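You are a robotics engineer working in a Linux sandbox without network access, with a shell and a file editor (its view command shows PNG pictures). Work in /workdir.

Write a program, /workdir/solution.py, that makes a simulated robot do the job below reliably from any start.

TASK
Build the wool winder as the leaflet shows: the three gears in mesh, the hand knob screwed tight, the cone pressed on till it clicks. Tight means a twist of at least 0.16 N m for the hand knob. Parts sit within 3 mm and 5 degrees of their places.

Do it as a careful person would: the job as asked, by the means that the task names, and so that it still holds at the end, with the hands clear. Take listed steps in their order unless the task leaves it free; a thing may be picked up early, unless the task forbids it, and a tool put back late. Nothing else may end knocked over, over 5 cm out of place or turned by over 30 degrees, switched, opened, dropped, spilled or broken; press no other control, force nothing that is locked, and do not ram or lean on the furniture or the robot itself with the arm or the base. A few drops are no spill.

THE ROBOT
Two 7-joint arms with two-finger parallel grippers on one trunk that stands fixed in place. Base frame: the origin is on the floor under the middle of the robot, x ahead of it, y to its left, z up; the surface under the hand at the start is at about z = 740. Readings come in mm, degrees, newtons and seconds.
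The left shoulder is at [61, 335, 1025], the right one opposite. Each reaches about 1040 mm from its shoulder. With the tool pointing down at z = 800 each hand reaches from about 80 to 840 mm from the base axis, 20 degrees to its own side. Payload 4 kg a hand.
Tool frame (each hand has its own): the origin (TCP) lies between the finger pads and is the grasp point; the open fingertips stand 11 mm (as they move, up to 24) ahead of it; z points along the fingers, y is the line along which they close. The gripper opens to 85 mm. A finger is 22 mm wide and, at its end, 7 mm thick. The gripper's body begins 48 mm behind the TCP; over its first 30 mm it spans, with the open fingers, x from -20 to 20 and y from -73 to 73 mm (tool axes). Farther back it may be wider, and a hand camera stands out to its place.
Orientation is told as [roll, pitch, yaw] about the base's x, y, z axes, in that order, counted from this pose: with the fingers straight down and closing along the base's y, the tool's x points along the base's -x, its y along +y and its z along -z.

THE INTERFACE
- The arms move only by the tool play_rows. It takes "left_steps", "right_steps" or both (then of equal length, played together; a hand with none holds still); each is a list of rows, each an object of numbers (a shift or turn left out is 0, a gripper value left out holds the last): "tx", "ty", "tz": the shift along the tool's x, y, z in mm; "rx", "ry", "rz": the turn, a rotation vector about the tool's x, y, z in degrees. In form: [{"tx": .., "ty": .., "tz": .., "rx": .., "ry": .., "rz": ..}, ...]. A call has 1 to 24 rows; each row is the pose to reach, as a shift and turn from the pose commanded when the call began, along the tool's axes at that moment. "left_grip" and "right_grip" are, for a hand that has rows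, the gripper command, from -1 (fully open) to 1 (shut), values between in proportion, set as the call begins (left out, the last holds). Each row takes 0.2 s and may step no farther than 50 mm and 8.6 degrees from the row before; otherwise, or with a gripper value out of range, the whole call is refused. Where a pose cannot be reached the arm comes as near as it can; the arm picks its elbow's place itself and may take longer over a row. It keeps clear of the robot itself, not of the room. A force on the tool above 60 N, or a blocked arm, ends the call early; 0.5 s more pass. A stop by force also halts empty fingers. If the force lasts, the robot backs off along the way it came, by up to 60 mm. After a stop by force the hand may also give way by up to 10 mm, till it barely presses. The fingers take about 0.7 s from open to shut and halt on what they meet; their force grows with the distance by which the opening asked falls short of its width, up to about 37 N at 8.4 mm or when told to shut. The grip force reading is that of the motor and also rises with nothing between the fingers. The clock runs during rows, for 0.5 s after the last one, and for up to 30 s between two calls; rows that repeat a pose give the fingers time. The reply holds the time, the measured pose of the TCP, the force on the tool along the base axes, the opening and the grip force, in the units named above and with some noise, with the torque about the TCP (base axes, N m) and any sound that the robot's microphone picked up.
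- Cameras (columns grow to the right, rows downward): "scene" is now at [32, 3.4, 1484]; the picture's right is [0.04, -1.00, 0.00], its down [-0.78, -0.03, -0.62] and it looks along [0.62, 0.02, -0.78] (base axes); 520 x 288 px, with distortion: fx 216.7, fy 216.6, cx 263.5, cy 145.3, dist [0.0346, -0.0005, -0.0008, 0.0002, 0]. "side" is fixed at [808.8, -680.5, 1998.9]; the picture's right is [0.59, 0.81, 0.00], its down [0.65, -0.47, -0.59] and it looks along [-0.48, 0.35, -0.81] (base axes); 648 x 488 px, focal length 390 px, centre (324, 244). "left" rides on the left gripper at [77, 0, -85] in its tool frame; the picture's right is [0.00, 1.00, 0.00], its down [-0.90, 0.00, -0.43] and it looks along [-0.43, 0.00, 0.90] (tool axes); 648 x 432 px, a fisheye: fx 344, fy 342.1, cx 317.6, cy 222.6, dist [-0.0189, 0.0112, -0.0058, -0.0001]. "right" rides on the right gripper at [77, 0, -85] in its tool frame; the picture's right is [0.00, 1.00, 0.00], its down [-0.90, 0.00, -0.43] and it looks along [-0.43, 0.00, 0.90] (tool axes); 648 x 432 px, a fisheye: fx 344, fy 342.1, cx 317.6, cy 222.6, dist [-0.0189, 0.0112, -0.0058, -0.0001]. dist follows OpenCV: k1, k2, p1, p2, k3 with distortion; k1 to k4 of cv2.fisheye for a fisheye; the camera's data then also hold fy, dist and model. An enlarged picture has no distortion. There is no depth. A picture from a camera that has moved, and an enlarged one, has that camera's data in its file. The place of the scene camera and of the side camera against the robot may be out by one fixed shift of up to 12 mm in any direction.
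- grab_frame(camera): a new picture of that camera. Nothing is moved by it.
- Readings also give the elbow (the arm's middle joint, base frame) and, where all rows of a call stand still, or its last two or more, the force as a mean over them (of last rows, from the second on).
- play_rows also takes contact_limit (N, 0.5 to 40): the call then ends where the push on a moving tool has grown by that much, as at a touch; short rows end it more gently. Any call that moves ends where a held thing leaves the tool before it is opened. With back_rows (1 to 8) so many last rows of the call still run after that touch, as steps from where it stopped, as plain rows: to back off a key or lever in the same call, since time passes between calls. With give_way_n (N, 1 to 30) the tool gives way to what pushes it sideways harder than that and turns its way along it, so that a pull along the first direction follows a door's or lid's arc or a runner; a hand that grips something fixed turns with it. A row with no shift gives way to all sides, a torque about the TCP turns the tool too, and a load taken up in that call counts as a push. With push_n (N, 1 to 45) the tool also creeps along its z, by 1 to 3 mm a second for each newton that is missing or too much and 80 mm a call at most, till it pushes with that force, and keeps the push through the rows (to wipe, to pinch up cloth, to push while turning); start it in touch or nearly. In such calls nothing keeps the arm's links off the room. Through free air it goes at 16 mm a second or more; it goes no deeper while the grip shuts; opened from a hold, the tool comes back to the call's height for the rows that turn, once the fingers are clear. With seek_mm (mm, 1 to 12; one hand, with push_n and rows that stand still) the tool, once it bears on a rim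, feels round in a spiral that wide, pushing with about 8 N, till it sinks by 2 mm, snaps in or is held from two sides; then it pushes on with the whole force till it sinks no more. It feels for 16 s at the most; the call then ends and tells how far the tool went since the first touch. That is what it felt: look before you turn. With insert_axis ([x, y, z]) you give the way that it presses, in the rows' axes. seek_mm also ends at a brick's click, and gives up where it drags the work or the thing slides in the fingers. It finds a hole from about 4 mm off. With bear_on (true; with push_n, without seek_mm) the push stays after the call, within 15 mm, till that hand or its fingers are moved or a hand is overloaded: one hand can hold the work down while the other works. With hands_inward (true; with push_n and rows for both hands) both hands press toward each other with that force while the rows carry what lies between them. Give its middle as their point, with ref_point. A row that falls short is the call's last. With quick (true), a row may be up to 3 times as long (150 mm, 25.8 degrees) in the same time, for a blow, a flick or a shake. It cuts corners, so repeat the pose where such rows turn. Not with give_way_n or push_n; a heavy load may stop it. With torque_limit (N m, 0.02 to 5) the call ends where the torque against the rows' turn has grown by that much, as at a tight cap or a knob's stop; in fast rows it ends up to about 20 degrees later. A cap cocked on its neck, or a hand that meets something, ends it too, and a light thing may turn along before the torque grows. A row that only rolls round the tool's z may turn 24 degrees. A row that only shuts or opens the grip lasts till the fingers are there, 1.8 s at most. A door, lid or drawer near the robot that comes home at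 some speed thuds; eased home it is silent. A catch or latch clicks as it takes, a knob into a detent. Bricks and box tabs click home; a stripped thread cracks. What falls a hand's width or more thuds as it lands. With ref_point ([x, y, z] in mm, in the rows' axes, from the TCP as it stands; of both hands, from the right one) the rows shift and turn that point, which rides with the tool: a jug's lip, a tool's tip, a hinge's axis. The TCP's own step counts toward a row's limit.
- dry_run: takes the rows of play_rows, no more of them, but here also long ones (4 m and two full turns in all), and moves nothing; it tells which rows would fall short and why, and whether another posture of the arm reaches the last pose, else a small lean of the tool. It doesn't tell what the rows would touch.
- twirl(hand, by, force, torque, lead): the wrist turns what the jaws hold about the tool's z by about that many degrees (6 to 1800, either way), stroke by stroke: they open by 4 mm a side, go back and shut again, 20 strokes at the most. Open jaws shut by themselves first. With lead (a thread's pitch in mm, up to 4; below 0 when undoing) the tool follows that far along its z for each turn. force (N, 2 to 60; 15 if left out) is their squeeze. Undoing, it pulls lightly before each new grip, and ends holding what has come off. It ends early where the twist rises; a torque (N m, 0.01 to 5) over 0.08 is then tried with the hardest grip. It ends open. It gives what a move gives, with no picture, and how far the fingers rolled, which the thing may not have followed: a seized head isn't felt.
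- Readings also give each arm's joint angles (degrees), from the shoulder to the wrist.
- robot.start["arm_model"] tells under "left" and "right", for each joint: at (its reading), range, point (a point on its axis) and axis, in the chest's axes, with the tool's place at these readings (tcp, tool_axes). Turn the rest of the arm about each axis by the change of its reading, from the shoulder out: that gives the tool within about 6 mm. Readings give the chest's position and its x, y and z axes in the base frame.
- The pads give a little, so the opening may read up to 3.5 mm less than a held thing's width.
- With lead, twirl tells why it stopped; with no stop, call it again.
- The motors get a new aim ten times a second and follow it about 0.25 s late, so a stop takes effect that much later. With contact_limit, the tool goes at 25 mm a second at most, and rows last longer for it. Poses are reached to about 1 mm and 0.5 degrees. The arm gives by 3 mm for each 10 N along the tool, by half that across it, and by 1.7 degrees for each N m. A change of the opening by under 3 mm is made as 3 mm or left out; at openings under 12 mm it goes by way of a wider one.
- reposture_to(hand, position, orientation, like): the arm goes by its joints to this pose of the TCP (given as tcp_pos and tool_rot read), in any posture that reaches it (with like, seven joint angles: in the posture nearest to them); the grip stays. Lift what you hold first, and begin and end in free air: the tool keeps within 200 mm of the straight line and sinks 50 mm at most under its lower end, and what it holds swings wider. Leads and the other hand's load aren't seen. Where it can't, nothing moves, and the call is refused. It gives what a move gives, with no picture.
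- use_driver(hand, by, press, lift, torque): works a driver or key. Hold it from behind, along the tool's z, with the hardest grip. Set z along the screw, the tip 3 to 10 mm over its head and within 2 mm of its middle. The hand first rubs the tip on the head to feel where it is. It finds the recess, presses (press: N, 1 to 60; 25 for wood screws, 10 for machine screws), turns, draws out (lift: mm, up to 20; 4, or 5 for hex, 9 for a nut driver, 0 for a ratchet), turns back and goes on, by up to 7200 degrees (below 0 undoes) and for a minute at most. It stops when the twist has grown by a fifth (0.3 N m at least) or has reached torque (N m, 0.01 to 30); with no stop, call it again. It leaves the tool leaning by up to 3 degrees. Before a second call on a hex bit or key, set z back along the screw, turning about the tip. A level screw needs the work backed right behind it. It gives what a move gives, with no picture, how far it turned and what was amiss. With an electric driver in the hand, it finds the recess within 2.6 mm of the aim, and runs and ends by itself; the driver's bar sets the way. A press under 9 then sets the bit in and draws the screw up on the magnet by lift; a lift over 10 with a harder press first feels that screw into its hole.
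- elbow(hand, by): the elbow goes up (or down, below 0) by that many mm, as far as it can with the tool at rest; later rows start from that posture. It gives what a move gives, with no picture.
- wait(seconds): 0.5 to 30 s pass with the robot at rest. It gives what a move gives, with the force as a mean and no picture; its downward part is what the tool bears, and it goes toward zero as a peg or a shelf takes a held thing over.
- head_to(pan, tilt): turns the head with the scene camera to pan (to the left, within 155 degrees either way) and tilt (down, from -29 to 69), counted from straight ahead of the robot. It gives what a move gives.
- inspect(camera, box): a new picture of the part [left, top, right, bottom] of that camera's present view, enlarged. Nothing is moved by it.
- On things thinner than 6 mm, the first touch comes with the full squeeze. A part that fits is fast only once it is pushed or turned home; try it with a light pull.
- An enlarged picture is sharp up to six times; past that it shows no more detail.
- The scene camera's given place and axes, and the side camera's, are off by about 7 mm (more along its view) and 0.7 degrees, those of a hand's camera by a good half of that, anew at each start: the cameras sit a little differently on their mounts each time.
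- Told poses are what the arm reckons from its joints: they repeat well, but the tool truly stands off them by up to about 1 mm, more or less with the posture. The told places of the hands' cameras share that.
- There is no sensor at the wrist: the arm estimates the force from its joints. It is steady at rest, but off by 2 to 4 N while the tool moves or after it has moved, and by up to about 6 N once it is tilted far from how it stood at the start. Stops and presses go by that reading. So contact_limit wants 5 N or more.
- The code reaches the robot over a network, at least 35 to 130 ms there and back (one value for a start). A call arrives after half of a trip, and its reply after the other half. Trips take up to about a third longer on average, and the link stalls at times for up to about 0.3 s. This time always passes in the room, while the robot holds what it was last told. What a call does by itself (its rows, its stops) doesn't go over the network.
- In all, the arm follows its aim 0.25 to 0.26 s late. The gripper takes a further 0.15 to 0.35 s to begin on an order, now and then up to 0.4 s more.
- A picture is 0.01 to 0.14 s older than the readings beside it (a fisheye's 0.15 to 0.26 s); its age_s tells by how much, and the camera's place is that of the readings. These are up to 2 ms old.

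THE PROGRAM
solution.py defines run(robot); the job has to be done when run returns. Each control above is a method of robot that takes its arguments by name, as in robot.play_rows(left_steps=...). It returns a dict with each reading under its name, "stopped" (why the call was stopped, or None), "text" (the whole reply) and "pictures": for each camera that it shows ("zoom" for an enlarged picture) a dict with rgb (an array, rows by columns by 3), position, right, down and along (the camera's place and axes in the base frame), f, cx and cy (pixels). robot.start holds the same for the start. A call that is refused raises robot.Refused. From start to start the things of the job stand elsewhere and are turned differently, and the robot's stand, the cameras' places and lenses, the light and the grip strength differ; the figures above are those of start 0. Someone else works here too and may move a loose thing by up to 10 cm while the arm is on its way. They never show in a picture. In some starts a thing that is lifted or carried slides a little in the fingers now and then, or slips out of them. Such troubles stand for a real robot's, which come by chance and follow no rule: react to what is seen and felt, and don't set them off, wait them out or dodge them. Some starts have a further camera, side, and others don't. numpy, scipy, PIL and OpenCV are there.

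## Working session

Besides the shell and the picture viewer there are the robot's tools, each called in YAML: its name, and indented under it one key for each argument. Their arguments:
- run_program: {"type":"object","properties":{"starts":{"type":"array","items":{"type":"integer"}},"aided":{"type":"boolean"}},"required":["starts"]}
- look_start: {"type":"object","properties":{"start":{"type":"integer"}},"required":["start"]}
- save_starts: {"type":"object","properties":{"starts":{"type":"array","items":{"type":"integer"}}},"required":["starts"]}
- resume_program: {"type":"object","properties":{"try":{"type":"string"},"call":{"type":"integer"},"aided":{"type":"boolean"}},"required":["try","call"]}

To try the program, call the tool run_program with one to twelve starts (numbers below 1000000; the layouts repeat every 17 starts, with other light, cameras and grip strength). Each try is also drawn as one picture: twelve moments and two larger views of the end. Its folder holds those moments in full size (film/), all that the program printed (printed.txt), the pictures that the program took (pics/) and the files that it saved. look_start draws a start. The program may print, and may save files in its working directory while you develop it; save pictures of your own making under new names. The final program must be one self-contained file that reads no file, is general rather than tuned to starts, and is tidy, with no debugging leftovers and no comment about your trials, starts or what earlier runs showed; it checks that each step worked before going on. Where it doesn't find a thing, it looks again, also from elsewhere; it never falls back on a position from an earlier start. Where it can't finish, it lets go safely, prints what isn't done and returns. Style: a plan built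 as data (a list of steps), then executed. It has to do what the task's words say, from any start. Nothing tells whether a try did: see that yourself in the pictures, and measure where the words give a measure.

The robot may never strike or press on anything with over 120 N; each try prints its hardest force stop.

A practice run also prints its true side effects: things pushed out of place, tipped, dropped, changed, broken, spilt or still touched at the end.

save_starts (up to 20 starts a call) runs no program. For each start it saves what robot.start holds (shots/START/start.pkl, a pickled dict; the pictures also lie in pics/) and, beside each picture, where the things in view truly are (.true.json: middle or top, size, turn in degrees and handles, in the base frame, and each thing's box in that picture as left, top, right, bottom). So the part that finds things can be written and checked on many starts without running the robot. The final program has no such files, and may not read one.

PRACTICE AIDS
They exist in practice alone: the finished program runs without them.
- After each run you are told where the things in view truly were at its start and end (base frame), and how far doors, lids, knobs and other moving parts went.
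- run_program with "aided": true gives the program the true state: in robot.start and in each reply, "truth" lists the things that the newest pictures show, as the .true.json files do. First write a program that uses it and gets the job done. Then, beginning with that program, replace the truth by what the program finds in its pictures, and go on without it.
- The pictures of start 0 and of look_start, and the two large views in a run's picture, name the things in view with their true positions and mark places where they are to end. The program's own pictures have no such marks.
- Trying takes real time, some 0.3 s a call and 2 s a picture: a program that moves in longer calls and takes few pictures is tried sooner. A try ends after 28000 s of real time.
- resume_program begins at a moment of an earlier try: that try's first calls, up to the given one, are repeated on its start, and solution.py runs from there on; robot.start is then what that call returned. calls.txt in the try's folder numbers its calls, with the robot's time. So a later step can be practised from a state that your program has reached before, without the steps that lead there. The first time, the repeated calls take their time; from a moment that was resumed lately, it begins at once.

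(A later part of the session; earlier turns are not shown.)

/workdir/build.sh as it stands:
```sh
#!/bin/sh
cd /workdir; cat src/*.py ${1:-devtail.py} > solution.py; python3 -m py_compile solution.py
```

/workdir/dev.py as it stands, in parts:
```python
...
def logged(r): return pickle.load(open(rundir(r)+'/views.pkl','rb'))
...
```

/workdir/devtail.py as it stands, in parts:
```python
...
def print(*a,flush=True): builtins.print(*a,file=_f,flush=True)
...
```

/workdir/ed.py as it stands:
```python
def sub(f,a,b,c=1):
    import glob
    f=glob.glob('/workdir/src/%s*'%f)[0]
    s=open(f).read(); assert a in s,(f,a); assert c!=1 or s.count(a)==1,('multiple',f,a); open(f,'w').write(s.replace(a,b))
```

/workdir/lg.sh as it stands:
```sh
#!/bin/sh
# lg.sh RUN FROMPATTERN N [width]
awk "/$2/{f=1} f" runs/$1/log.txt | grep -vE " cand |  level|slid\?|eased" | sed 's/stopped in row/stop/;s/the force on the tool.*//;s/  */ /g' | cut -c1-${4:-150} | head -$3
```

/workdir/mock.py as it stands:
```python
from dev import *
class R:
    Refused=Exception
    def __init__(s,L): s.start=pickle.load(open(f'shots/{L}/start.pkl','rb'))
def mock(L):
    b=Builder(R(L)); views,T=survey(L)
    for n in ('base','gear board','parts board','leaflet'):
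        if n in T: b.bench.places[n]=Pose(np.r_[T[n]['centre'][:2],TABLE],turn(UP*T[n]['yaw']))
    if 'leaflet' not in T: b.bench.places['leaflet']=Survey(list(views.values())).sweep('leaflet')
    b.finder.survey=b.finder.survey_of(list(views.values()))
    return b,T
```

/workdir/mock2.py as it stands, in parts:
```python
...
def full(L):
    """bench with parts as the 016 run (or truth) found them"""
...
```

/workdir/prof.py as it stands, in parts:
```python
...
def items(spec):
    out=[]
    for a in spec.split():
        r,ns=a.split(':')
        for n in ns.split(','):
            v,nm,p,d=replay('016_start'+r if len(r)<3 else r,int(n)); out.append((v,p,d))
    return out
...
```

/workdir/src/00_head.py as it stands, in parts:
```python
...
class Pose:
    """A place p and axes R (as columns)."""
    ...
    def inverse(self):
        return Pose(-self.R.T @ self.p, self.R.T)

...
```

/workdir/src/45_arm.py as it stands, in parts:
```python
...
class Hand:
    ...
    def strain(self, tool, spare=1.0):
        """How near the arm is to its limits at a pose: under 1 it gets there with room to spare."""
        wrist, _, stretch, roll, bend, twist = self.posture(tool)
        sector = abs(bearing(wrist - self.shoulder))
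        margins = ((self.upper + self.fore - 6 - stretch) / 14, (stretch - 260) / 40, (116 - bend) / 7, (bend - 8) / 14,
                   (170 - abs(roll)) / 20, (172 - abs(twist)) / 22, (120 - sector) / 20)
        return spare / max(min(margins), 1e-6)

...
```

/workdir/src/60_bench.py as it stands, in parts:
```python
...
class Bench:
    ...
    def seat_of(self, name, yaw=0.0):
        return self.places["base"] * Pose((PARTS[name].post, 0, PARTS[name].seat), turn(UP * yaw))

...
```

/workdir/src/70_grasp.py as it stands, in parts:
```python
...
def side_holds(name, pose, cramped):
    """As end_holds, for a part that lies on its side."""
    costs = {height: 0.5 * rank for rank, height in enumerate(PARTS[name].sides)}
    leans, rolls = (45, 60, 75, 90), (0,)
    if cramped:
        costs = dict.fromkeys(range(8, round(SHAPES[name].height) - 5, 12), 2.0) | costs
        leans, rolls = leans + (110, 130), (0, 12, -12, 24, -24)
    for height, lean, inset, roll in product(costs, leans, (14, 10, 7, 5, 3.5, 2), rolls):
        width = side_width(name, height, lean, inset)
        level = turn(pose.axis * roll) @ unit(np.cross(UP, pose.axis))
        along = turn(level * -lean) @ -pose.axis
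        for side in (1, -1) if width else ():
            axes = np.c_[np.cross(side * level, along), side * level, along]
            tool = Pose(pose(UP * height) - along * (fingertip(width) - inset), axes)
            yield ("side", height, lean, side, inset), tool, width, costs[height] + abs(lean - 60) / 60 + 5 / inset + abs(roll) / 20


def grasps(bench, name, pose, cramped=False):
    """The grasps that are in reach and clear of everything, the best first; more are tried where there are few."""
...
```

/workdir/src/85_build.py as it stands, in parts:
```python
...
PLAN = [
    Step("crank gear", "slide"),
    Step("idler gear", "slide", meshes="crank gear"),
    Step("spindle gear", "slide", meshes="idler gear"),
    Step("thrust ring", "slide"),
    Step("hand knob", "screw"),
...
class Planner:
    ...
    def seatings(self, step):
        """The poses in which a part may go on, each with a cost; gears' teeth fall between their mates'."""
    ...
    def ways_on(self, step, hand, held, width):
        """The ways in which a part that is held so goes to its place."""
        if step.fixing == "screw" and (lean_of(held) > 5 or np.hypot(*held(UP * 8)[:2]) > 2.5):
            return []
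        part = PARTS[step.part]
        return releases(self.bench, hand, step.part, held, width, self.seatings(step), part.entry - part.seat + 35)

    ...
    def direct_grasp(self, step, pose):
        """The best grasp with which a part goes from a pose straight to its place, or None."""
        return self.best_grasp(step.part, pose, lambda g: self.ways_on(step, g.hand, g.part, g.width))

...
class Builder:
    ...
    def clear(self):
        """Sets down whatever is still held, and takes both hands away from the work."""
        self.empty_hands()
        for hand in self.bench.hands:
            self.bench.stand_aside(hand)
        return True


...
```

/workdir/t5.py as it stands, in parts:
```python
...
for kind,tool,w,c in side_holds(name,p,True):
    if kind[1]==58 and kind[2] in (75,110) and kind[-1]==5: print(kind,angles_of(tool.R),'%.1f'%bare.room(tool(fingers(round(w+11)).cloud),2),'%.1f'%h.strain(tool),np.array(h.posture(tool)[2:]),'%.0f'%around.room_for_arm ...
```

```bash
cd /workdir; sed -i 's/leans, rolls = leans + (110, 130), (0, 12, -12, 24, -24)/leans, rolls = leans + (105, 120, 132), (0, 12, -12, 22, -22, 30, -30)/' src/70_grasp.py; sed -i 's/kind\[2\] in (75,110) and kind\[-1\]==5/kind[2] in (120,132) and kind[-1]==3.5 and kind[3]==1/' t5.py; python3 t5.py
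```

```text
36 2.1708998680114746
6.436000347137451 ('left', ('side', 20, 90, -1, 3.5), array([ 89.25,  -4.01, -29.94]), np.float64(59.17568434348779), np.float64(6.8489724332979005))
388 1.4821245670318604
3.9529640674591064 ('right', ('side', 8, 60, -1, 5), array([-67.42, -10.36,  -0.  ]), np.float64(60.27567554544278), np.float64(3.7187074459660443))
[-0.5   0.   -0.87] [-0.5   0.   -0.87]
winding cone [-14.42 104.89  58.42] 63.948086634256754 1.0 26.869633758862147 0.39905500411987305
yarn guide [-106.    0.   22.] 0.0 1.0 34.150977239843385 0.2875814437866211
420.7678100805716 314.4756429359832 309.50016155084637 [  62.4  334.9 1024.6]
('side', 58, 120, 1, 3.5) [-88.74 -26.53  -0.  ] 9.8 1000000.0 [840.7   -6.29  84.12 -97.62] 26
('side', 58, 120, 1, 3.5) [-89.48 -26.45  11.98] 4.1 1000000.0 [781.82  -5.34  72.59 -92.12] 26
('side', 58, 120, 1, 3.5) [-88.01 -26.45 -11.98] 4.1 1000000.0 [ 899.22   -8.12   94.61 -102.95] 26
('side', 58, 120, 1, 3.5) [-90.15 -26.26  21.96] -0.1 1000000.0 [734.46  -5.44  62.11 -87.01] 26
('side', 58, 120, 1, 3.5) [-87.34 -26.26 -21.96] -0.1 1000000.0 [ 946.05  -10.26  102.65 -107.5 ] 26
('side', 58, 120, 1, 3.5) [-90.75 -25.99  29.94] -3.2 0.5 [699.07  -8.31  38.19 -79.5 ] 21
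('side', 58, 120, 1, 3.5) [-86.74 -25.99 -29.94] -3.2 1000000.0 [ 981.48  -12.4   108.67 -111.36] 21
('side', 58, 132, 1, 3.5) [-88.74 -38.53  -0.  ] 8.1 1000000.0 [834.16 -18.59  83.08 -91.52] 15
('side', 58, 132, 1, 3.5) [-89.48 -38.45  11.98] 2.5 1000000.0 [783.48 -19.08  73.16 -83.12] 14
('side', 58, 132, 1, 3.5) [-88.01 -38.45 -11.98] 2.5 1000000.0 [884.98 -19.41  92.29 -99.28] 14
('side', 58, 132, 1, 3.5) [-90.15 -38.26  21.96] -1.7 1000000.0 [743.11 -20.85  64.43 -75.11] 15
('side', 58, 132, 1, 3.5) [-87.34 -38.26 -21.96] -1.7 1000000.0 [ 925.93  -20.93   99.4  -105.61] 14
('side', 58, 132, 1, 3.5) [-90.75 -37.99  29.94] -4.7 0.9 [713.22 -27.06  47.62 -61.83] 11
('side', 58, 132, 1, 3.5) [-86.74 -37.99 -29.94] -4.7 1000000.0 [ 957.05  -22.66  104.71 -110.73] 11
```

```bash
cd /workdir; sed -i 's/^DROP=.*/DROP=0.0/' devtail.py; ./build.sh; ls runs/022_start71 | grep -v '^o[0-9]'
```

```text
calls.txt
film
film.png
log.txt
pics
printed.txt
snaps.pkl
solution.py
views.pkl
```

run_program:
  starts: [85,86,88,92,97,98,99,101,90,94,95,96]
  aided: true

```text
start 85: the program ran to its end; ended at 688 s after 255 calls; force stops 0; side effects: none; picture: runs/023_start85/film.png
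truly, at the start (base frame, mm): winder base middle [567.0, -51.0, 779.0], turned 41.0 degrees; large crank gear middle [701.0, 245.0, 769.0], turned 144.0 degrees; idler gear middle [555.0, 306.0, 759.0], turned 108.0 degrees; spindle gear middle [586.0, 195.0, 778.0], turned 18.0 degrees; thrust ring middle [655.0, -406.0, 757.0], turned -84.0 degrees; platter middle [650.0, -288.0, 758.0], turned 22.0 degrees; yarn guide middle [725.0, -404.0, 790.0], turned -84.0 degrees; hand knob middle [475.0, -365.0, 748.0], turned 139.0 degrees; winding cone middle [510.0, -284.0, 760.0], turned 85.0 degrees; winder parts board middle [649.0, -351.0, 752.0], turned -84.0 degrees; gear board middle [640.0, 205.0, 744.0], turned -90.0 degrees
truly, at the end (base frame, mm): winder base middle [567.0, -52.0, 779.0], turned 41.0 degrees; large crank gear middle [516.0, -97.0, 777.0], turned 41.0 degrees; idler gear middle [573.0, -47.0, 768.0], turned 54.0 degrees; spindle gear middle [600.0, -23.0, 786.0], turned 4.0 degrees; thrust ring middle [516.0, -96.0, 800.0], turned -56.0 degrees; platter middle [600.0, -23.0, 795.0], turned 48.0 degrees; yarn guide middle [650.0, 21.0, 797.0], turned 47.0 degrees; hand knob middle [516.0, -96.0, 812.0], turned 165.0 degrees; winding cone middle [600.0, -23.0, 850.0], turned 128.0 degrees
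VERDICT ok
crank gear: the left hand was stopped on its way: stopped in row 6 (left hand): the held thing left the tool;

start 86: the program ran to its end; ended at 686 s after 249 calls; force stops 0; side effects: none; picture: runs/023_start86/film.png
truly, at the start (base frame, mm): winder base middle [562.0, -38.0, 779.0], turned 146.0 degrees; large crank gear middle [689.0, 298.0, 769.0], turned -106.0 degrees; idler gear middle [481.0, 358.0, 759.0], turned 82.0 degrees; spindle gear middle [544.0, 116.0, 770.0], turned 80.0 degrees; thrust ring middle [592.0, -341.0, 757.0], turned -89.0 degrees; platter middle [645.0, -245.0, 758.0], turned -89.0 degrees; yarn guide middle [664.0, -316.0, 789.0], turned -55.0 degrees; hand knob middle [429.0, -291.0, 748.0], turned 137.0 degrees; winding cone middle [536.0, -272.0, 764.0], turned -150.0 degrees; winder parts board middle [591.0, -286.0, 752.0], turned -89.0 degrees; gear board middle [595.0, 262.0, 744.0], turned -87.0 degrees
truly, at the end (base frame, mm): winder base middle [562.0, -37.0, 779.0], turned 146.0 degrees; large crank gear middle [619.0, -76.0, 777.0], turned 155.0 degrees; idler gear middle [556.0, -34.0, 768.0], turned 34.0 degrees; spindle gear middle [527.0, -13.0, 786.0], turned 69.0 degrees; thrust ring middle [619.0, -76.0, 800.0], turned -65.0 degrees; platter middle [527.0, -13.0, 795.0], turned -64.0 degrees; yarn guide middle [472.0, 25.0, 797.0], turned 61.0 degrees; hand knob middle [619.0, -76.0, 812.0], turned 132.0 degrees; winding cone middle [527.0, -13.0, 850.0], turned -97.0 degrees
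VERDICT ok

start 88: the program ran to its end; ended at 660 s after 247 calls; force stops 0; side effects: none; picture: runs/023_start88/film.png
truly, at the start (base frame, mm): winder base middle [592.0, -68.0, 779.0], turned 155.0 degrees; large crank gear middle [721.0, 293.0, 769.0], turned 164.0 degrees; idler gear middle [533.0, 259.0, 760.0], turned -98.0 degrees; spindle gear middle [584.0, 136.0, 778.0], turned -137.0 degrees; thrust ring middle [640.0, -380.0, 757.0], turned -90.0 degrees; platter middle [672.0, -268.0, 758.0], turned 94.0 degrees; yarn guide middle [600.0, -461.0, 749.0], turned -19.0 degrees; hand knob middle [465.0, -372.0, 748.0], turned 68.0 degrees; winding cone middle [555.0, -283.0, 764.0], turned 82.0 degrees; winder parts board middle [640.0, -325.0, 752.0], turned -90.0 degrees; gear board middle [643.0, 227.0, 744.0], turned -84.0 degrees
truly, at the end (base frame, mm): winder base middle [592.0, -68.0, 779.0], turned 155.0 degrees; large crank gear middle [653.0, -97.0, 777.0], turned 155.0 degrees; idler gear middle [586.0, -65.0, 768.0], turned -114.0 degrees; spindle gear middle [553.0, -50.0, 786.0], turned -134.0 degrees; platter middle [553.0, -50.0, 795.0], turned 111.0 degrees; yarn guide middle [492.0, -22.0, 797.0], turned -17.0 degrees; hand knob middle [653.0, -97.0, 812.0], turned 72.0 degrees; winding cone middle [553.0, -50.0, 850.0], turned -44.0 degrees
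VERDICT ok

start 92: the program ran to its end; ended at 732 s after 261 calls; force stops 0; side effects: none; picture: runs/023_start92/film.png
truly, at the start (base frame, mm): winder base middle [536.0, -8.0, 779.0], turned 177.0 degrees; large crank gear middle [666.0, 360.0, 769.0], turned 18.0 degrees; idler gear middle [515.0, 407.0, 759.0], turned 56.0 degrees; spindle gear middle [538.0, 235.0, 778.0], turned 3.0 degrees; thrust ring middle [590.0, -280.0, 757.0], turned -90.0 degrees; platter middle [607.0, -157.0, 758.0], turned -19.0 degrees; yarn guide middle [705.0, -314.0, 755.0], turned 23.0 degrees; hand knob middle [426.0, -259.0, 748.0], turned -124.0 degrees; winding cone middle [425.0, -148.0, 756.0], turned -67.0 degrees; winder parts board middle [590.0, -225.0, 752.0], turned -90.0 degrees; gear board middle [603.0, 320.0, 744.0], turned -80.0 degrees
truly, at the end (base frame, mm): winder base middle [536.0, -8.0, 779.0], turned 177.0 degrees; large crank gear middle [604.0, -12.0, 777.0], turned 177.0 degrees; idler gear middle [529.0, -7.0, 768.0], turned -16.0 degrees; spindle gear middle [493.0, -5.0, 786.0], turned -4.0 degrees; thrust ring middle [603.0, -12.0, 800.0], turned -114.0 degrees; platter middle [493.0, -5.0, 795.0], turned 8.0 degrees; yarn guide middle [426.0, -1.0, 797.0], turned -130.0 degrees; hand knob middle [604.0, -12.0, 812.0], turned -127.0 degrees; winding cone middle [493.0, -5.0, 850.0], turned -48.0 degrees
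VERDICT ok

start 97: the program ran to its end; ended at 697 s after 251 calls; force stops 0; side effects: none; picture: runs/023_start97/film.png
truly, at the start (base frame, mm): winder base middle [542.0, -17.0, 779.0], turned 59.0 degrees; large crank gear middle [608.0, 324.0, 769.0], turned -32.0 degrees; idler gear middle [488.0, 308.0, 760.0], turned -96.0 degrees; spindle gear middle [613.0, 111.0, 759.0], turned -168.0 degrees; thrust ring middle [594.0, -331.0, 757.0], turned -94.0 degrees; platter middle [655.0, -241.0, 758.0], turned -94.0 degrees; yarn guide middle [637.0, -349.0, 789.0], turned -130.0 degrees; hand knob middle [461.0, -350.0, 748.0], turned -41.0 degrees; winding cone middle [434.0, -295.0, 756.0], turned 45.0 degrees; winder parts board middle [598.0, -277.0, 752.0], turned -94.0 degrees; gear board middle [582.0, 250.0, 744.0], turned -86.0 degrees; wool winder leaflet middle [825.0, 82.0, 873.0], turned -90.0 degrees
truly, at the end (base frame, mm): winder base middle [542.0, -17.0, 779.0], turned 59.0 degrees; large crank gear middle [507.0, -76.0, 777.0], turned 59.0 degrees; idler gear middle [545.0, -11.0, 768.0], turned -109.0 degrees; spindle gear middle [565.0, 19.0, 786.0], turned 165.0 degrees; platter middle [565.0, 19.0, 795.0], turned -65.0 degrees; yarn guide middle [599.0, 77.0, 797.0], turned -145.0 degrees; hand knob middle [507.0, -75.0, 812.0], turned -14.0 degrees; winding cone middle [565.0, 19.0, 850.0], turned -151.0 degrees
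VERDICT ok

start 98: the program ran to its end; ended at 658 s after 243 calls; force stops 0; side effects: none; picture: runs/023_start98/film.png
truly, at the start (base frame, mm): winder base middle [569.0, -167.0, 779.0], turned -18.0 degrees; large crank gear middle [677.0, 222.0, 769.0], turned -169.0 degrees; idler gear middle [557.0, 242.0, 760.0], turned -63.0 degrees; spindle gear middle [619.0, 84.0, 778.0], turned 39.0 degrees; thrust ring middle [638.0, -435.0, 757.0], turned -95.0 degrees; platter middle [700.0, -345.0, 758.0], turned -95.0 degrees; yarn guide middle [707.0, -446.0, 790.0], turned -95.0 degrees; hand knob middle [545.0, -382.0, 756.0], turned -166.0 degrees; winding cone middle [586.0, -330.0, 793.0], turned -95.0 degrees; gear board middle [621.0, 165.0, 744.0], turned -90.0 degrees; winder parts board middle [642.0, -380.0, 752.0], turned -95.0 degrees; wool winder leaflet middle [901.0, -113.0, 873.0], turned -96.0 degrees
truly, at the end (base frame, mm): winder base middle [569.0, -168.0, 779.0], turned -18.0 degrees; large crank gear middle [504.0, -146.0, 777.0], turned -18.0 degrees; idler gear middle [576.0, -170.0, 768.0], turned -108.0 degrees; spindle gear middle [610.0, -181.0, 786.0], turned 17.0 degrees; thrust ring middle [505.0, -147.0, 800.0], turned -66.0 degrees; platter middle [610.0, -181.0, 795.0], turned -68.0 degrees; yarn guide middle [673.0, -202.0, 797.0], turned -83.0 degrees; hand knob middle [505.0, -146.0, 812.0], turned -139.0 degrees; winding cone middle [610.0, -181.0, 850.0], turned -83.0 degrees
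VERDICT ok

start 99: the program ran to its end; ended at 682 s after 253 calls; force stops 0; side effects: none; picture: runs/023_start99/film.png
truly, at the start (base frame, mm): winder base middle [535.0, -64.0, 779.0], turned -162.0 degrees; large crank gear middle [654.0, 305.0, 769.0], turned 13.0 degrees; idler gear middle [481.0, 269.0, 760.0], turned -110.0 degrees; spindle gear middle [511.0, 180.0, 778.0], turned -89.0 degrees; thrust ring middle [590.0, -380.0, 757.0], turned -90.0 degrees; platter middle [659.0, -225.0, 757.0], turned 47.0 degrees; yarn guide middle [486.0, -462.0, 750.0], turned -15.0 degrees; hand knob middle [418.0, -338.0, 748.0], turned 4.0 degrees; winding cone middle [507.0, -255.0, 764.0], turned 89.0 degrees; winder parts board middle [590.0, -325.0, 752.0], turned -90.0 degrees; gear board middle [580.0, 226.0, 744.0], turned -89.0 degrees
truly, at the end (base frame, mm): winder base middle [535.0, -64.0, 779.0], turned -162.0 degrees; large crank gear middle [599.0, -43.0, 777.0], turned -162.0 degrees; idler gear middle [529.0, -66.0, 768.0], turned -148.0 degrees; spindle gear middle [495.0, -77.0, 786.0], turned -128.0 degrees; platter middle [495.0, -77.0, 795.0], turned 66.0 degrees; yarn guide middle [431.0, -98.0, 797.0], turned 175.0 degrees; hand knob middle [600.0, -42.0, 812.0], turned 9.0 degrees; winding cone middle [495.0, -77.0, 850.0], turned -67.0 degrees; winder parts board middle [590.0, -325.0, 752.0], turned -90.0 degrees
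VERDICT ok

start 101: the program ran to its end; ended at 723 s after 308 calls; force stops 0; side effects: none; picture: runs/023_start101/film.png
truly, at the start (base frame, mm): winder base middle [734.0, 43.0, 779.0], turned -82.0 degrees; large crank gear middle [738.0, 302.0, 769.0], turned 126.0 degrees; idler gear middle [605.0, 340.0, 760.0], turned 79.0 degrees; spindle gear middle [608.0, 241.0, 778.0], turned -19.0 degrees; thrust ring middle [705.0, -290.0, 757.0], turned -86.0 degrees; platter middle [729.0, -196.0, 758.0], turned 105.0 degrees; yarn guide middle [747.0, -323.0, 789.0], turned -6.0 degrees; hand knob middle [527.0, -236.0, 748.0], turned 123.0 degrees; winding cone middle [638.0, -194.0, 793.0], turned -86.0 degrees; winder parts board middle [701.0, -235.0, 752.0], turned -86.0 degrees; gear board middle [698.0, 309.0, 744.0], turned -99.0 degrees
truly, at the end (base frame, mm): winder base middle [734.0, 43.0, 779.0], turned -82.0 degrees; large crank gear middle [725.0, 111.0, 777.0], turned -69.0 degrees; idler gear middle [735.0, 36.0, 768.0], turned -53.0 degrees; spindle gear middle [740.0, 0.0, 786.0], turned 38.0 degrees; platter middle [729.0, -196.0, 758.0], turned 105.0 degrees; yarn guide middle [747.0, -323.0, 789.0], turned -6.0 degrees; hand knob middle [500.0, -182.0, 748.0], turned 124.0 degrees; winding cone middle [638.0, -194.0, 793.0], turned -86.0 degrees
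VERDICT [('hand knob', 374), ('platter', 200), ('winding cone', 226), ('yarn guide', 257)]
Stopped, gave up on the hand knob. Not done: hand knob, platter, winding cone, yarn guide

start 90: the program ran to its end; ended at 685 s after 249 calls; force stops 0; side effects: none; picture: runs/023_start90/film.png
truly, at the start (base frame, mm): winder base middle [617.0, 25.0, 779.0], turned 153.0 degrees; large crank gear middle [697.0, 285.0, 769.0], turned 149.0 degrees; idler gear middle [540.0, 291.0, 760.0], turned 76.0 degrees; spindle gear middle [669.0, 166.0, 770.0], turned -11.0 degrees; thrust ring middle [664.0, -282.0, 757.0], turned -89.0 degrees; platter middle [705.0, -200.0, 758.0], turned 62.0 degrees; yarn guide middle [707.0, -305.0, 789.0], turned -69.0 degrees; hand knob middle [476.0, -259.0, 748.0], turned 128.0 degrees; winding cone middle [562.0, -169.0, 764.0], turned -173.0 degrees; winder parts board middle [662.0, -227.0, 752.0], turned -89.0 degrees; gear board middle [641.0, 312.0, 744.0], turned -90.0 degrees
truly, at the end (base frame, mm): winder base middle [617.0, 25.0, 779.0], turned 153.0 degrees; large crank gear middle [678.0, -5.0, 777.0], turned 153.0 degrees; idler gear middle [611.0, 29.0, 768.0], turned 65.0 degrees; spindle gear middle [579.0, 45.0, 786.0], turned -29.0 degrees; thrust ring middle [677.0, -5.0, 800.0], turned 58.0 degrees; platter middle [579.0, 45.0, 795.0], turned 80.0 degrees; yarn guide middle [518.0, 74.0, 797.0], turned -20.0 degrees; hand knob middle [678.0, -5.0, 812.0], turned 130.0 degrees; winding cone middle [579.0, 45.0, 850.0], turned -45.0 degrees
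VERDICT ok

start 94: the program ran to its end; ended at 647 s after 245 calls; force stops 0; side effects: none; picture: runs/023_start94/film.png
truly, at the start (base frame, mm): winder base middle [580.0, 9.0, 779.0], turned -1.0 degrees; large crank gear middle [640.0, 421.0, 769.0], turned -85.0 degrees; idler gear middle [495.0, 453.0, 760.0], turned -20.0 degrees; spindle gear middle [526.0, 273.0, 778.0], turned -13.0 degrees; thrust ring middle [600.0, -234.0, 757.0], turned -96.0 degrees; platter middle [621.0, -142.0, 758.0], turned 106.0 degrees; yarn guide middle [538.0, -262.0, 789.0], turned -69.0 degrees; hand knob middle [434.0, -226.0, 748.0], turned 9.0 degrees; winding cone middle [420.0, -122.0, 756.0], turned 114.0 degrees; winder parts board middle [606.0, -179.0, 752.0], turned -96.0 degrees; gear board middle [590.0, 354.0, 744.0], turned -94.0 degrees; wool winder leaflet middle [867.0, 111.0, 873.0], turned -93.0 degrees
truly, at the end (base frame, mm): winder base middle [580.0, 9.0, 779.0], turned -1.0 degrees; large crank gear middle [511.0, 11.0, 777.0], turned -1.0 degrees; idler gear middle [587.0, 9.0, 768.0], turned -65.0 degrees; spindle gear middle [623.0, 9.0, 786.0], turned -37.0 degrees; thrust ring middle [512.0, 10.0, 800.0], turned -65.0 degrees; platter middle [623.0, 9.0, 795.0], turned 119.0 degrees; yarn guide middle [690.0, 8.0, 797.0], turned -160.0 degrees; hand knob middle [512.0, 10.0, 812.0], turned 7.0 degrees; winding cone middle [623.0, 9.0, 850.0], turned -76.0 degrees; gear board middle [590.0, 354.0, 744.0], turned -94.0 degrees
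VERDICT ok

start 95: the program ran to its end; ended at 826 s after 321 calls; force stops 0; side effects: none; picture: runs/023_start95/film.png
truly, at the start (base frame, mm): winder base middle [672.0, -59.0, 779.0], turned 107.0 degrees; large crank gear middle [588.0, -273.0, 769.0], turned 92.0 degrees; idler gear middle [730.0, -350.0, 760.0], turned 90.0 degrees; spindle gear middle [730.0, -260.0, 778.0], turned 90.0 degrees; thrust ring middle [666.0, 291.0, 757.0], turned 87.0 degrees; platter middle [594.0, 168.0, 758.0], turned 131.0 degrees; yarn guide middle [758.0, 323.0, 789.0], turned -84.0 degrees; hand knob middle [814.0, 270.0, 748.0], turned 76.0 degrees; winding cone middle [738.0, 211.0, 764.0], turned -62.0 degrees; wool winder leaflet middle [396.0, -88.0, 873.0], turned 93.0 degrees; winder parts board middle [663.0, 236.0, 752.0], turned 87.0 degrees
truly, at the end (base frame, mm): winder base middle [672.0, -59.0, 779.0], turned 107.0 degrees; large crank gear middle [692.0, -124.0, 777.0], turned 98.0 degrees; idler gear middle [670.0, -53.0, 768.0], turned 119.0 degrees; spindle gear middle [659.0, -18.0, 786.0], turned 113.0 degrees; thrust ring middle [693.0, -124.0, 800.0], turned 99.0 degrees; platter middle [660.0, -18.0, 795.0], turned 134.0 degrees; yarn guide middle [639.0, 46.0, 797.0], turned -26.0 degrees; hand knob middle [692.0, -124.0, 812.0], turned -32.0 degrees; winding cone middle [659.0, -18.0, 850.0], turned 61.0 degrees
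VERDICT ok
spindle gear: it has slipped out of the fingers
yarn guide: the left hand was stopped on its way: stopped in row 10 (left hand): the held thing left the tool;
yarn guide: the left hand was stopped on its way: stopped in row 10 (left hand): the held thing left the tool;

start 96: the program ran to its end; ended at 685 s after 255 calls; force stops 0; side effects: none; picture: runs/023_start96/film.png
truly, at the start (base frame, mm): winder base middle [571.0, 87.0, 779.0], turned -47.0 degrees; large crank gear middle [623.0, 425.0, 769.0], turned 97.0 degrees; idler gear middle [510.0, 421.0, 760.0], turned 131.0 degrees; spindle gear middle [502.0, 267.0, 778.0], turned -119.0 degrees; thrust ring middle [587.0, -237.0, 757.0], turned -94.0 degrees; platter middle [594.0, -143.0, 758.0], turned 110.0 degrees; yarn guide middle [687.0, -260.0, 789.0], turned -116.0 degrees; hand knob middle [493.0, -255.0, 756.0], turned -133.0 degrees; winding cone middle [454.0, -155.0, 760.0], turned -118.0 degrees; winder parts board middle [591.0, -183.0, 752.0], turned -94.0 degrees; gear board middle [580.0, 350.0, 744.0], turned -93.0 degrees
truly, at the end (base frame, mm): winder base middle [571.0, 87.0, 779.0], turned -47.0 degrees; large crank gear middle [524.0, 137.0, 777.0], turned -52.0 degrees; idler gear middle [576.0, 82.0, 768.0], turned 107.0 degrees; spindle gear middle [600.0, 56.0, 786.0], turned -137.0 degrees; thrust ring middle [525.0, 137.0, 800.0], turned -68.0 degrees; platter middle [601.0, 56.0, 795.0], turned 122.0 degrees; yarn guide middle [646.0, 7.0, 797.0], turned -88.0 degrees; hand knob middle [524.0, 137.0, 812.0], turned -120.0 degrees; winding cone middle [600.0, 56.0, 850.0], turned 52.0 degrees; gear board middle [580.0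, 350.0, 744.0], turned -93.0 degrees
VERDICT ok
```

```bash
cd /workdir; ./lg.sh 023_start101 "thrust ring: in place" 22 170; ./lg.sh 023_start95 "winding cone: in place" 40 150;  ./lg.sh 023_start95 "idler gear: in place" 14 150; ./lg.sh 023_start85 "grasp crank" 8 150
```

```text
thrust ring: in place
#157 c151 t336 grasp hand knob right ('end', 4, 0, 0) [-30. -0. 0.01] 51.8 0.73 None 
#161 c154 t346 confirm hand knob [ 527.48 -235.63 739.82] 0.03 [-1.49 0.33 -0.13] 0.72 |err [ 0. 0. -0.] tilt 0
#165 c157 t351 confirm hand knob [ 526.86 -235.51 740.03] 0.01 [-0.63 0.12 0.21] 0.76 |err [-0. 0. 0.] tilt 0
#166 c158 t354 gap 27.9 27.8 [ 0.64 0.22 -0.18] 
#167 c160 t356 held [ 0.41 -0.7 27.56] [-0.14 -0.24 0.19] [-0.04 0.01 0. ] 0.72 27.9 12.3 
#168 c162 t369 held [ 0.06 -0.51 27.67] [-0.05 0.05 0.01] [-0.04 -0.13 0. ] 0.71 27.9 12.0 
#169 c164 t374 put down hand knob stop 12 (right hand): 
#173 c169 t381 confirm hand knob [ 500.64 -179.7 739.95] 0.02 [ 0.29 -0.01 -0.77] 0.72 |err [-0. 0. -0.] tilt 0
#174 c169 t381 grasp hand knob right ('end', 4, 0, 0) [-30. 0.01 0.02] 51.8 0.93 None 
#178 c171 t388 confirm hand knob [ 500.6 -180.02 739.94] 0.03 [-0.05 -0.32 -0.02] 0.73 |err [-0. -0. -0.] tilt 0
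#182 c174 t393 confirm hand knob [ 499.98 -180. 740.12] 0.0 [-0.61 0.01 0.18] 0.76 |err [-1. -0. 0.] tilt 0
#183 c175 t396 gap 27.9 27.8 [ 0.12 0.4 -0.37] 
#184 c177 t398 held [ 0.22 -0.79 27.68] [ 0.06 -0.1 -0.1 ] [-0.4 -0. 0.01] 0.71 27.9 11.89 
#185 c179 t410 held [ 0.18 -0.73 27.73] [ 0.11 -0.01 0.12] [ 0.15 0.06 -0. ] 0.71 27.9 12.11 
#186 c181 t415 put down hand knob stop 11 (right hand): 
#190 c186 t421 confirm hand knob [ 500.94 -180.19 739.87] 0.01 [ 0.7 -0.15 -1. ] 0.74 |err [-0. 1. -0.] tilt 0
#191 c186 t421 grasp hand knob right ('end', 9.5, 0, 0) [-30. -0.01 0.01] 51.8 1.06 None 
#195 c188 t428 confirm hand knob [ 501.09 -180.06 739.84] 0.01 [ 0.15 0.12 -0.03] 0.73 |err [ 0. 1. -0.] tilt 0
#199 c191 t434 confirm hand knob [ 500.61 -180.29 740.08] 0.02 [-0.48 -0.23 0.24] 0.76 |err [-0. 1. 0.] tilt 0
#200 c192 t436 gap 27.9 27.8 [0.6 0.2 0.07] 
#201 c194 t438 held [ 0.53 -0.73 33.71] [-0.06 -0.02 0.09] [-0.38 -0.32 0.01] 0.71 27.9 6.05 
winding cone: in place
#264 c269 t714 grasp yarn guide left ('end', 59, 12, 0) [120. 11.93 0. ] 46.0 1.74 None 
#268 c271 t720 confirm yarn guide [757.66 323.81 748.47] 0.12 [-0.09 -0.74 0.29] 0.82 |err [1. 1. 1.] tilt 0
#272 c274 t725 confirm yarn guide [757.93 323.85 748.6 ] 0.19 [0.27 0.04 0.13] 0.78 |err [1. 1. 1.] tilt 0
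#273 c275 t728 gap 21.6 22.0 [-0.52 0.59 1.07] 
#274 c277 t729 held [-12.13 0.81 82.97] [ 0.04 0.27 -0.32] [-0.72 -0.11 -0.15] 0.66 21.6 22.59 
 ! play_rows ['stop 10 (left hand): the held thing left the tool; the commanded pose is now the measured one']
yarn guide: the left hand was stopped on its way: stop 10 (left hand): the held thing left the tool; the commanded pose is now the measured one
#282 c281 t736 spot yarn guide 0.46 [632. 168. 754.] [650.77 179.03 759.03] 86.05 0.68 |err [-0. 1. 1.] tilt 86
#283 c281 t736 grasp yarn guide left ('side', 70.5, 60, -1, 7) [ 28.71 -26.05 0. ] 45.95 1.36 None 
#286 c283 t741 confirm yarn guide [687.06 199.11 755.48] 86.17 [-0.02 0.19 -0.69] 0.79 |err [-0. 1. 0.] tilt 86
#289 c286 t747 confirm yarn guide [686.82 199.09 755.41] 86.2 [-0.24 -0.01 -0.07] 0.8 |err [-1. 1. 0.] tilt 86
#290 c287 t749 gap 22.1 21.95 [0.36 0.15 0.33] 
#291 c289 t751 held [-60.82 0.44 52.72] [0.07 0.14 0.48] [ 0.32 -0.07 0.57] 0.75 22.1 17.83 
#292 c289 t751 posture left [42.0, 45.6, 22.7, 96.3, 12.6, 25.8, 113.1] 158.45 39.92 
 ! play_rows ['stop 10 (left hand): the held thing left the tool; the commanded pose is now the measured one']
yarn guide: the left hand was stopped on its way: stop 10 (left hand): the held thing left the tool; the commanded pose is now the measured one
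#300 c294 t758 spot yarn guide 0.35 [664. 120. 754.] [672.1 137.94 755.58] 96.56 0.68 |err [1. 1. 1.] tilt 96
#301 c294 t758 grasp yarn guide left ('side', 70.5, 90, -1, 3.5) [66.68 -6.56 0. ] 45.95 2.42 None 
#304 c296 t765 confirm yarn guide [687.8 175.43 760.66] 96.51 [-0.62 -0.36 0.34] 0.74 |err [0. 1. 1.] tilt 96
#307 c299 t770 confirm yarn guide [687.37 174.86 760.94] 96.45 [-0.43 -0.57 0.28] 0.73 |err [-0. 0. 1.] tilt 96
#308 c300 t772 gap 22.1 21.95 [ 0.56 0.95 -0.23] 
#309 c302 t774 held [-69.88 -0.16 20.65] [-0.37 -0.08 0.04] [ 0. -0.15 0.12] 0.75 22.1 9.84 
#310 c304 t777 base [673.66 -58.99 739.96] 107.12 [ 0.59 -0.61 -0.04] 0.55 |err [ 2. 0. -0.] tilt 0
#311 c306 t782 held [-68.83 -0.35 20.16] [ 0.02 0.12 -0.06] [ 0. 0.04 -0.28] 0.75 22.1 10.05 
#312 c309 t785 held [-69.02 -0.17 20.32] [-0.18 -0.01 0.12] [-0. -0.11 -0.01] 0.76 22.1 10.11 
#313 c310 t787 lower 14.87 [-0.3 -1.7 1.3] 22.1 stop 7 (left hand): 
#314 c311 t805 seek -0.01 [-5.3 7.6 10.9] 21.6 
#315 c312 t806 lower 0.01 [-5.5 7.2 14.5] 21.6 None 
#316 c318 t819 base [673.19 -58.55 740.02] 107.58 [-0.47 0.45 0.02] 0.54 |err [1. 0. 0.] tilt 0
#317 c318 t819 POST yarn guide [-0.38 -0.28 0.34] 0.22 -212.57 0.83 1 |err [0. 0. 1.] tilt 0
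yarn guide: in place
VERDICT {'crank gear': np.float64(0.5), 'idler gear': np.float64(1.3), 'spindle gear': np.float64(0.8), 'thrust ring': np.float64(1.4), 'hand knob': n
CPU 86 s, calls 321, t 826, rss 368 MB
idler gear: in place
#128 c106 t241 grasp spindle gear right ('end', 36, 0, 0) [-75. -0.14 -0.03] 38.0 0.44 None 
#132 c108 t246 confirm spindle gear [ 730.99 -258.99 748.04] 0.13 [-0.46 0.58 -0.01] 0.77 |err [1. 1. 1.] tilt 0
#136 c111 t251 confirm spindle gear [ 731.19 -258.66 748.03] 0.13 [ 0.2 0.34 -0.01] 0.76 |err [1. 1. 1.] tilt 0
#137 c112 t254 gap 14.0 14.0 [ 0.45 -0.66 -0.24] 
 ! play_rows ['stop 6 (right hand): the held thing left the tool; the commanded pose is now the measured one']
spindle gear: it has slipped out of the fingers
#145 c117 t260 spot spindle gear 0.42 [ 728. -256. 760.] [ 731.37 -258.77 779.9 ] 0.4 0.73 |err [1. 0. 2.] tilt 0
#147 c117 t260 grasp spindle gear right ('end', 36, 0, 0) [-60. -0.14 -0.02] 38.0 0.95 None 
#151 c119 t266 confirm spindle gear [ 731.15 -258.63 748.01] 0.15 [-0.68 0.58 0.02] 0.77 |err [1. 0. 1.] tilt 0
#155 c122 t272 confirm spindle gear [ 731.28 -258.18 748.12] 0.09 [0.13 0.46 0.1 ] 0.77 |err [1. 1. 1.] tilt 0
#156 c123 t275 gap 14.0 14.0 [-0.6 -0.02 0.17] 
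#157 c125 t276 held [-0.26 0.43 60.18] [-0.16 0.05 -0. ] [ 0.73 -0.11 0.01] 0.65 14.0 25.14 
#158 c127 t281 base [672.6 -58.05 740.42] 107.29 [-0.28 0.37 0.42] 0.49 |err [1. 1. 0.] tilt 0
#96 c59 t161 grasp crank gear left ('end', 19, 0, 0) [135. 0.02 0.13] 48.0 0.73 None 
#98 c63 t174 confirm crank gear [701.94 244.24 748.15] 0.24 [ 0.17 -0.44 -0.28] 0.8 |err [ 1. -1. 0.] tilt 0
#100 c66 t180 confirm crank gear [702.07 243.69 748.1 ] 0.19 [ 0.13 -0.55 -0.05] 0.79 |err [ 1. -1. 0.] tilt 0
#101 c67 t183 gap 23.4 24.0 [0.11 0.56 0.08] 
#102 c69 t184 held [ 0.08 -0.54 42.74] [-0.2 -0.5 -0.06] [ 0.08 -0.26 -0.02] 0.8 23.4 23.18 
 ! play_rows ['stop 6 (left hand): the held thing left the tool; the commanded pose is now the measured one']
crank gear: the left hand was stopped on its way: stop 6 (left hand): the held thing left the tool; the commanded pose is now the measured one
#107 c74 t192 spot crank gear 0.4 [668. 236. 760.] [674.98 218.35 770.62] 0.5 0.79 |err [1. 0. 2.] tilt 0
```

```bash
cd /workdir; cat > t6.py <<'E'
from mock2 import *
b,T=full(16); B=b.bench; D=logged('023_start101')
B.places['base']=Pose(*[d for n,d in D.items() if d['what']=='base'][-1]['pose'])
for n in ('crank gear','idler gear','spindle gear','thrust ring'):
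    B.places[n]=B.seat_of(n,13 if n=='crank gear' else 0); B.built.append(n)
name='hand knob'; step=PLAN[4]; print(B.seat_of(name).p, B.places['leaflet'].p,B.places['leaflet'].yaw)
for p in ((500,-180,740),(500.6,-180,739.9),(501,-180.2,740),(527,-235,740)):
    p=Pose(p); B.places[name]=p
    G=grasps(B,name,p); print([(g.hand.side,g.kind,round(g.cost,2),round(g.hand.strain(g.tool),2)) for g in G if g.hand.side=='left'][:3]); g=b.planner.direct_grasp(step,p); print(g and (g.hand.side,g.kind,g.cost))
g=G[0]
for h in B.hands:
    print(h.side,[ (round(h.strain(s*g.part.inverse()),1)) for _,s in b.planner.seatings(step)][::3], len(b.planner.ways_on(step,h,g.part,g.width)))
E
python3 t6.py; grep -E "grasp|put down" runs/023_start101/log.txt | tail -17 | cut -c1-100
```

```text
[725.51 111.07 803.78] [956. 112. 740.] -87.99999999997185
[('left', ('end', 4, 0, 0), np.float64(0.72), np.float64(0.29)), ('left', ('end', 4, 0, 0), np.float64(0.73), 0.34), ('left', ('end', 4, 0, 0), np.float64(0.76), np.float64(0.29))]
None
[('left', ('end', 4, 0, 0), np.float64(0.72), np.float64(0.29)), ('left', ('end', 4, 0, 0), np.float64(0.73), 0.34), ('left', ('end', 4, 0, 0), np.float64(0.76), np.float64(0.29))]
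None
[('left', ('end', 4, 0, 0), np.float64(0.73), np.float64(0.29)), ('left', ('end', 4, 0, 0), np.float64(0.73), 0.34), ('left', ('end', 4, 0, 0), np.float64(0.76), np.float64(0.29))]
None
[('left', ('end', 4, -12, 0), np.float64(2.05), np.float64(0.44)), ('left', ('end', 4, -12, 0), np.float64(2.07), 0.5), ('left', ('end', 4, 12, 0), np.float64(2.13), 0.28)]
None
left [np.float64(0.9), np.float64(0.9), 1000000.0, np.float64(0.9), np.float64(0.9), np.float64(0.9), np.float64(0.9), np.float64(0.9)] 0
right [1000000.0, 1000000.0, 1000000.0, 1000000.0, 1000000.0, 1000000.0, 1000000.0, 1000000.0] 0
#169 c164 t374 put down hand knob stopped in row 12 (right hand): the force on the tool changed by a
#174 c169 t381 grasp hand knob right ('end', 4, 0, 0) [-30.     0.01   0.02] 51.8 0.93 None 
#186 c181 t415 put down hand knob stopped in row 11 (right hand): the force on the tool changed by a
#191 c186 t421 grasp hand knob right ('end', 9.5, 0, 0) [-30.    -0.01   0.01] 51.8 1.06 None 
#203 c198 t456 put down hand knob stopped in row 10 (right hand): the force on the tool changed by a
#208 c203 t462 grasp hand knob right ('end', 4, 0, 0) [-30.     0.01   0.01] 51.8 1.38 None 
#220 c215 t498 put down hand knob stopped in row 11 (right hand): the force on the tool changed by a
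#225 c220 t504 grasp hand knob right ('end', 9.5, 0, 0) [-30.     0.     0.01] 51.8 1.52 None 
#237 c232 t540 put down hand knob stopped in row 12 (right hand): the force on the tool changed by a
#242 c237 t546 grasp hand knob right ('end', 4, 12, 0) [-45.    12.     0.02] 51.8 1.61 None 
#254 c249 t582 put down hand knob stopped in row 11 (right hand): the force on the tool changed by a
#259 c254 t588 grasp hand knob right ('end', 4, -12, 0) [-90.   -12.     0.01] 51.8 1.75 None 
#271 c266 t626 put down hand knob stopped in row 11 (right hand): the force on the tool changed by a
#276 c271 t631 grasp hand knob right ('end', 4, 0, 0) [-90.     0.     0.01] 51.8 1.84 None 
#288 c283 t668 put down hand knob stopped in row 11 (right hand): the force on the tool changed by a
#293 c288 t674 grasp hand knob right ('end', 4, -12, 0) [-90.   -11.96   0.02] 51.8 2.04 None 
#305 c300 t710 put down hand knob stopped in row 11 (right hand): the force on the tool changed by a
```

```bash
cd /workdir; python3 - <<'E'
from ed import sub
sub('45','((self.upper + self.fore - 6 - stretch) / 14,','((self.upper + self.fore - 3 - stretch) / 16,')
sub('60','''        self.eyes = []
''','''        self.eyes = []
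        self.rounds = 0

    @property
    def leeway(self):
        """The strain on an arm that is put up with; it grows the longer a step takes."""
        return min(0.7 + 0.3 * max(self.rounds, 1), 3.0)
''')
sub('60','''            tried.clear()
''','''            tried.clear()
        self.rounds = 0
''')
sub('70','if strain >= 1 or around','if strain >= bench.leeway or around')
sub('70','if strain >= (1 if planned else 1.5):','if strain >= bench.leeway * (1 if planned else 1.2):')
sub('85','part.entry - part.seat + 35)','part.entry - part.seat + 25)')
sub('85','''        bench, name = self.bench, step.part
        for hand in bench.hands:
            if hand.holds == name:''','''        bench, name = self.bench, step.part
        bench.rounds += 1
        for hand in bench.hands:
            if hand.holds == name:''')
E
python3 t6.py | tail -4; ./build.sh
```

```text
[('left', ('end', 4, -12, 0), np.float64(2.07), np.float64(0.46)), ('left', ('end', 4, -12, 0), np.float64(2.07), 0.5), ('left', ('end', 4, 12, 0), np.float64(2.13), np.float64(0.29))]
None
left [np.float64(0.8), np.float64(0.8), 1000000.0, np.float64(0.8), np.float64(0.8), np.float64(0.8), np.float64(0.8), np.float64(0.8)] 20
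right [1000000.0, 1000000.0, 1000000.0, 1000000.0, 1000000.0, 1000000.0, 1000000.0, 1000000.0] 0
```

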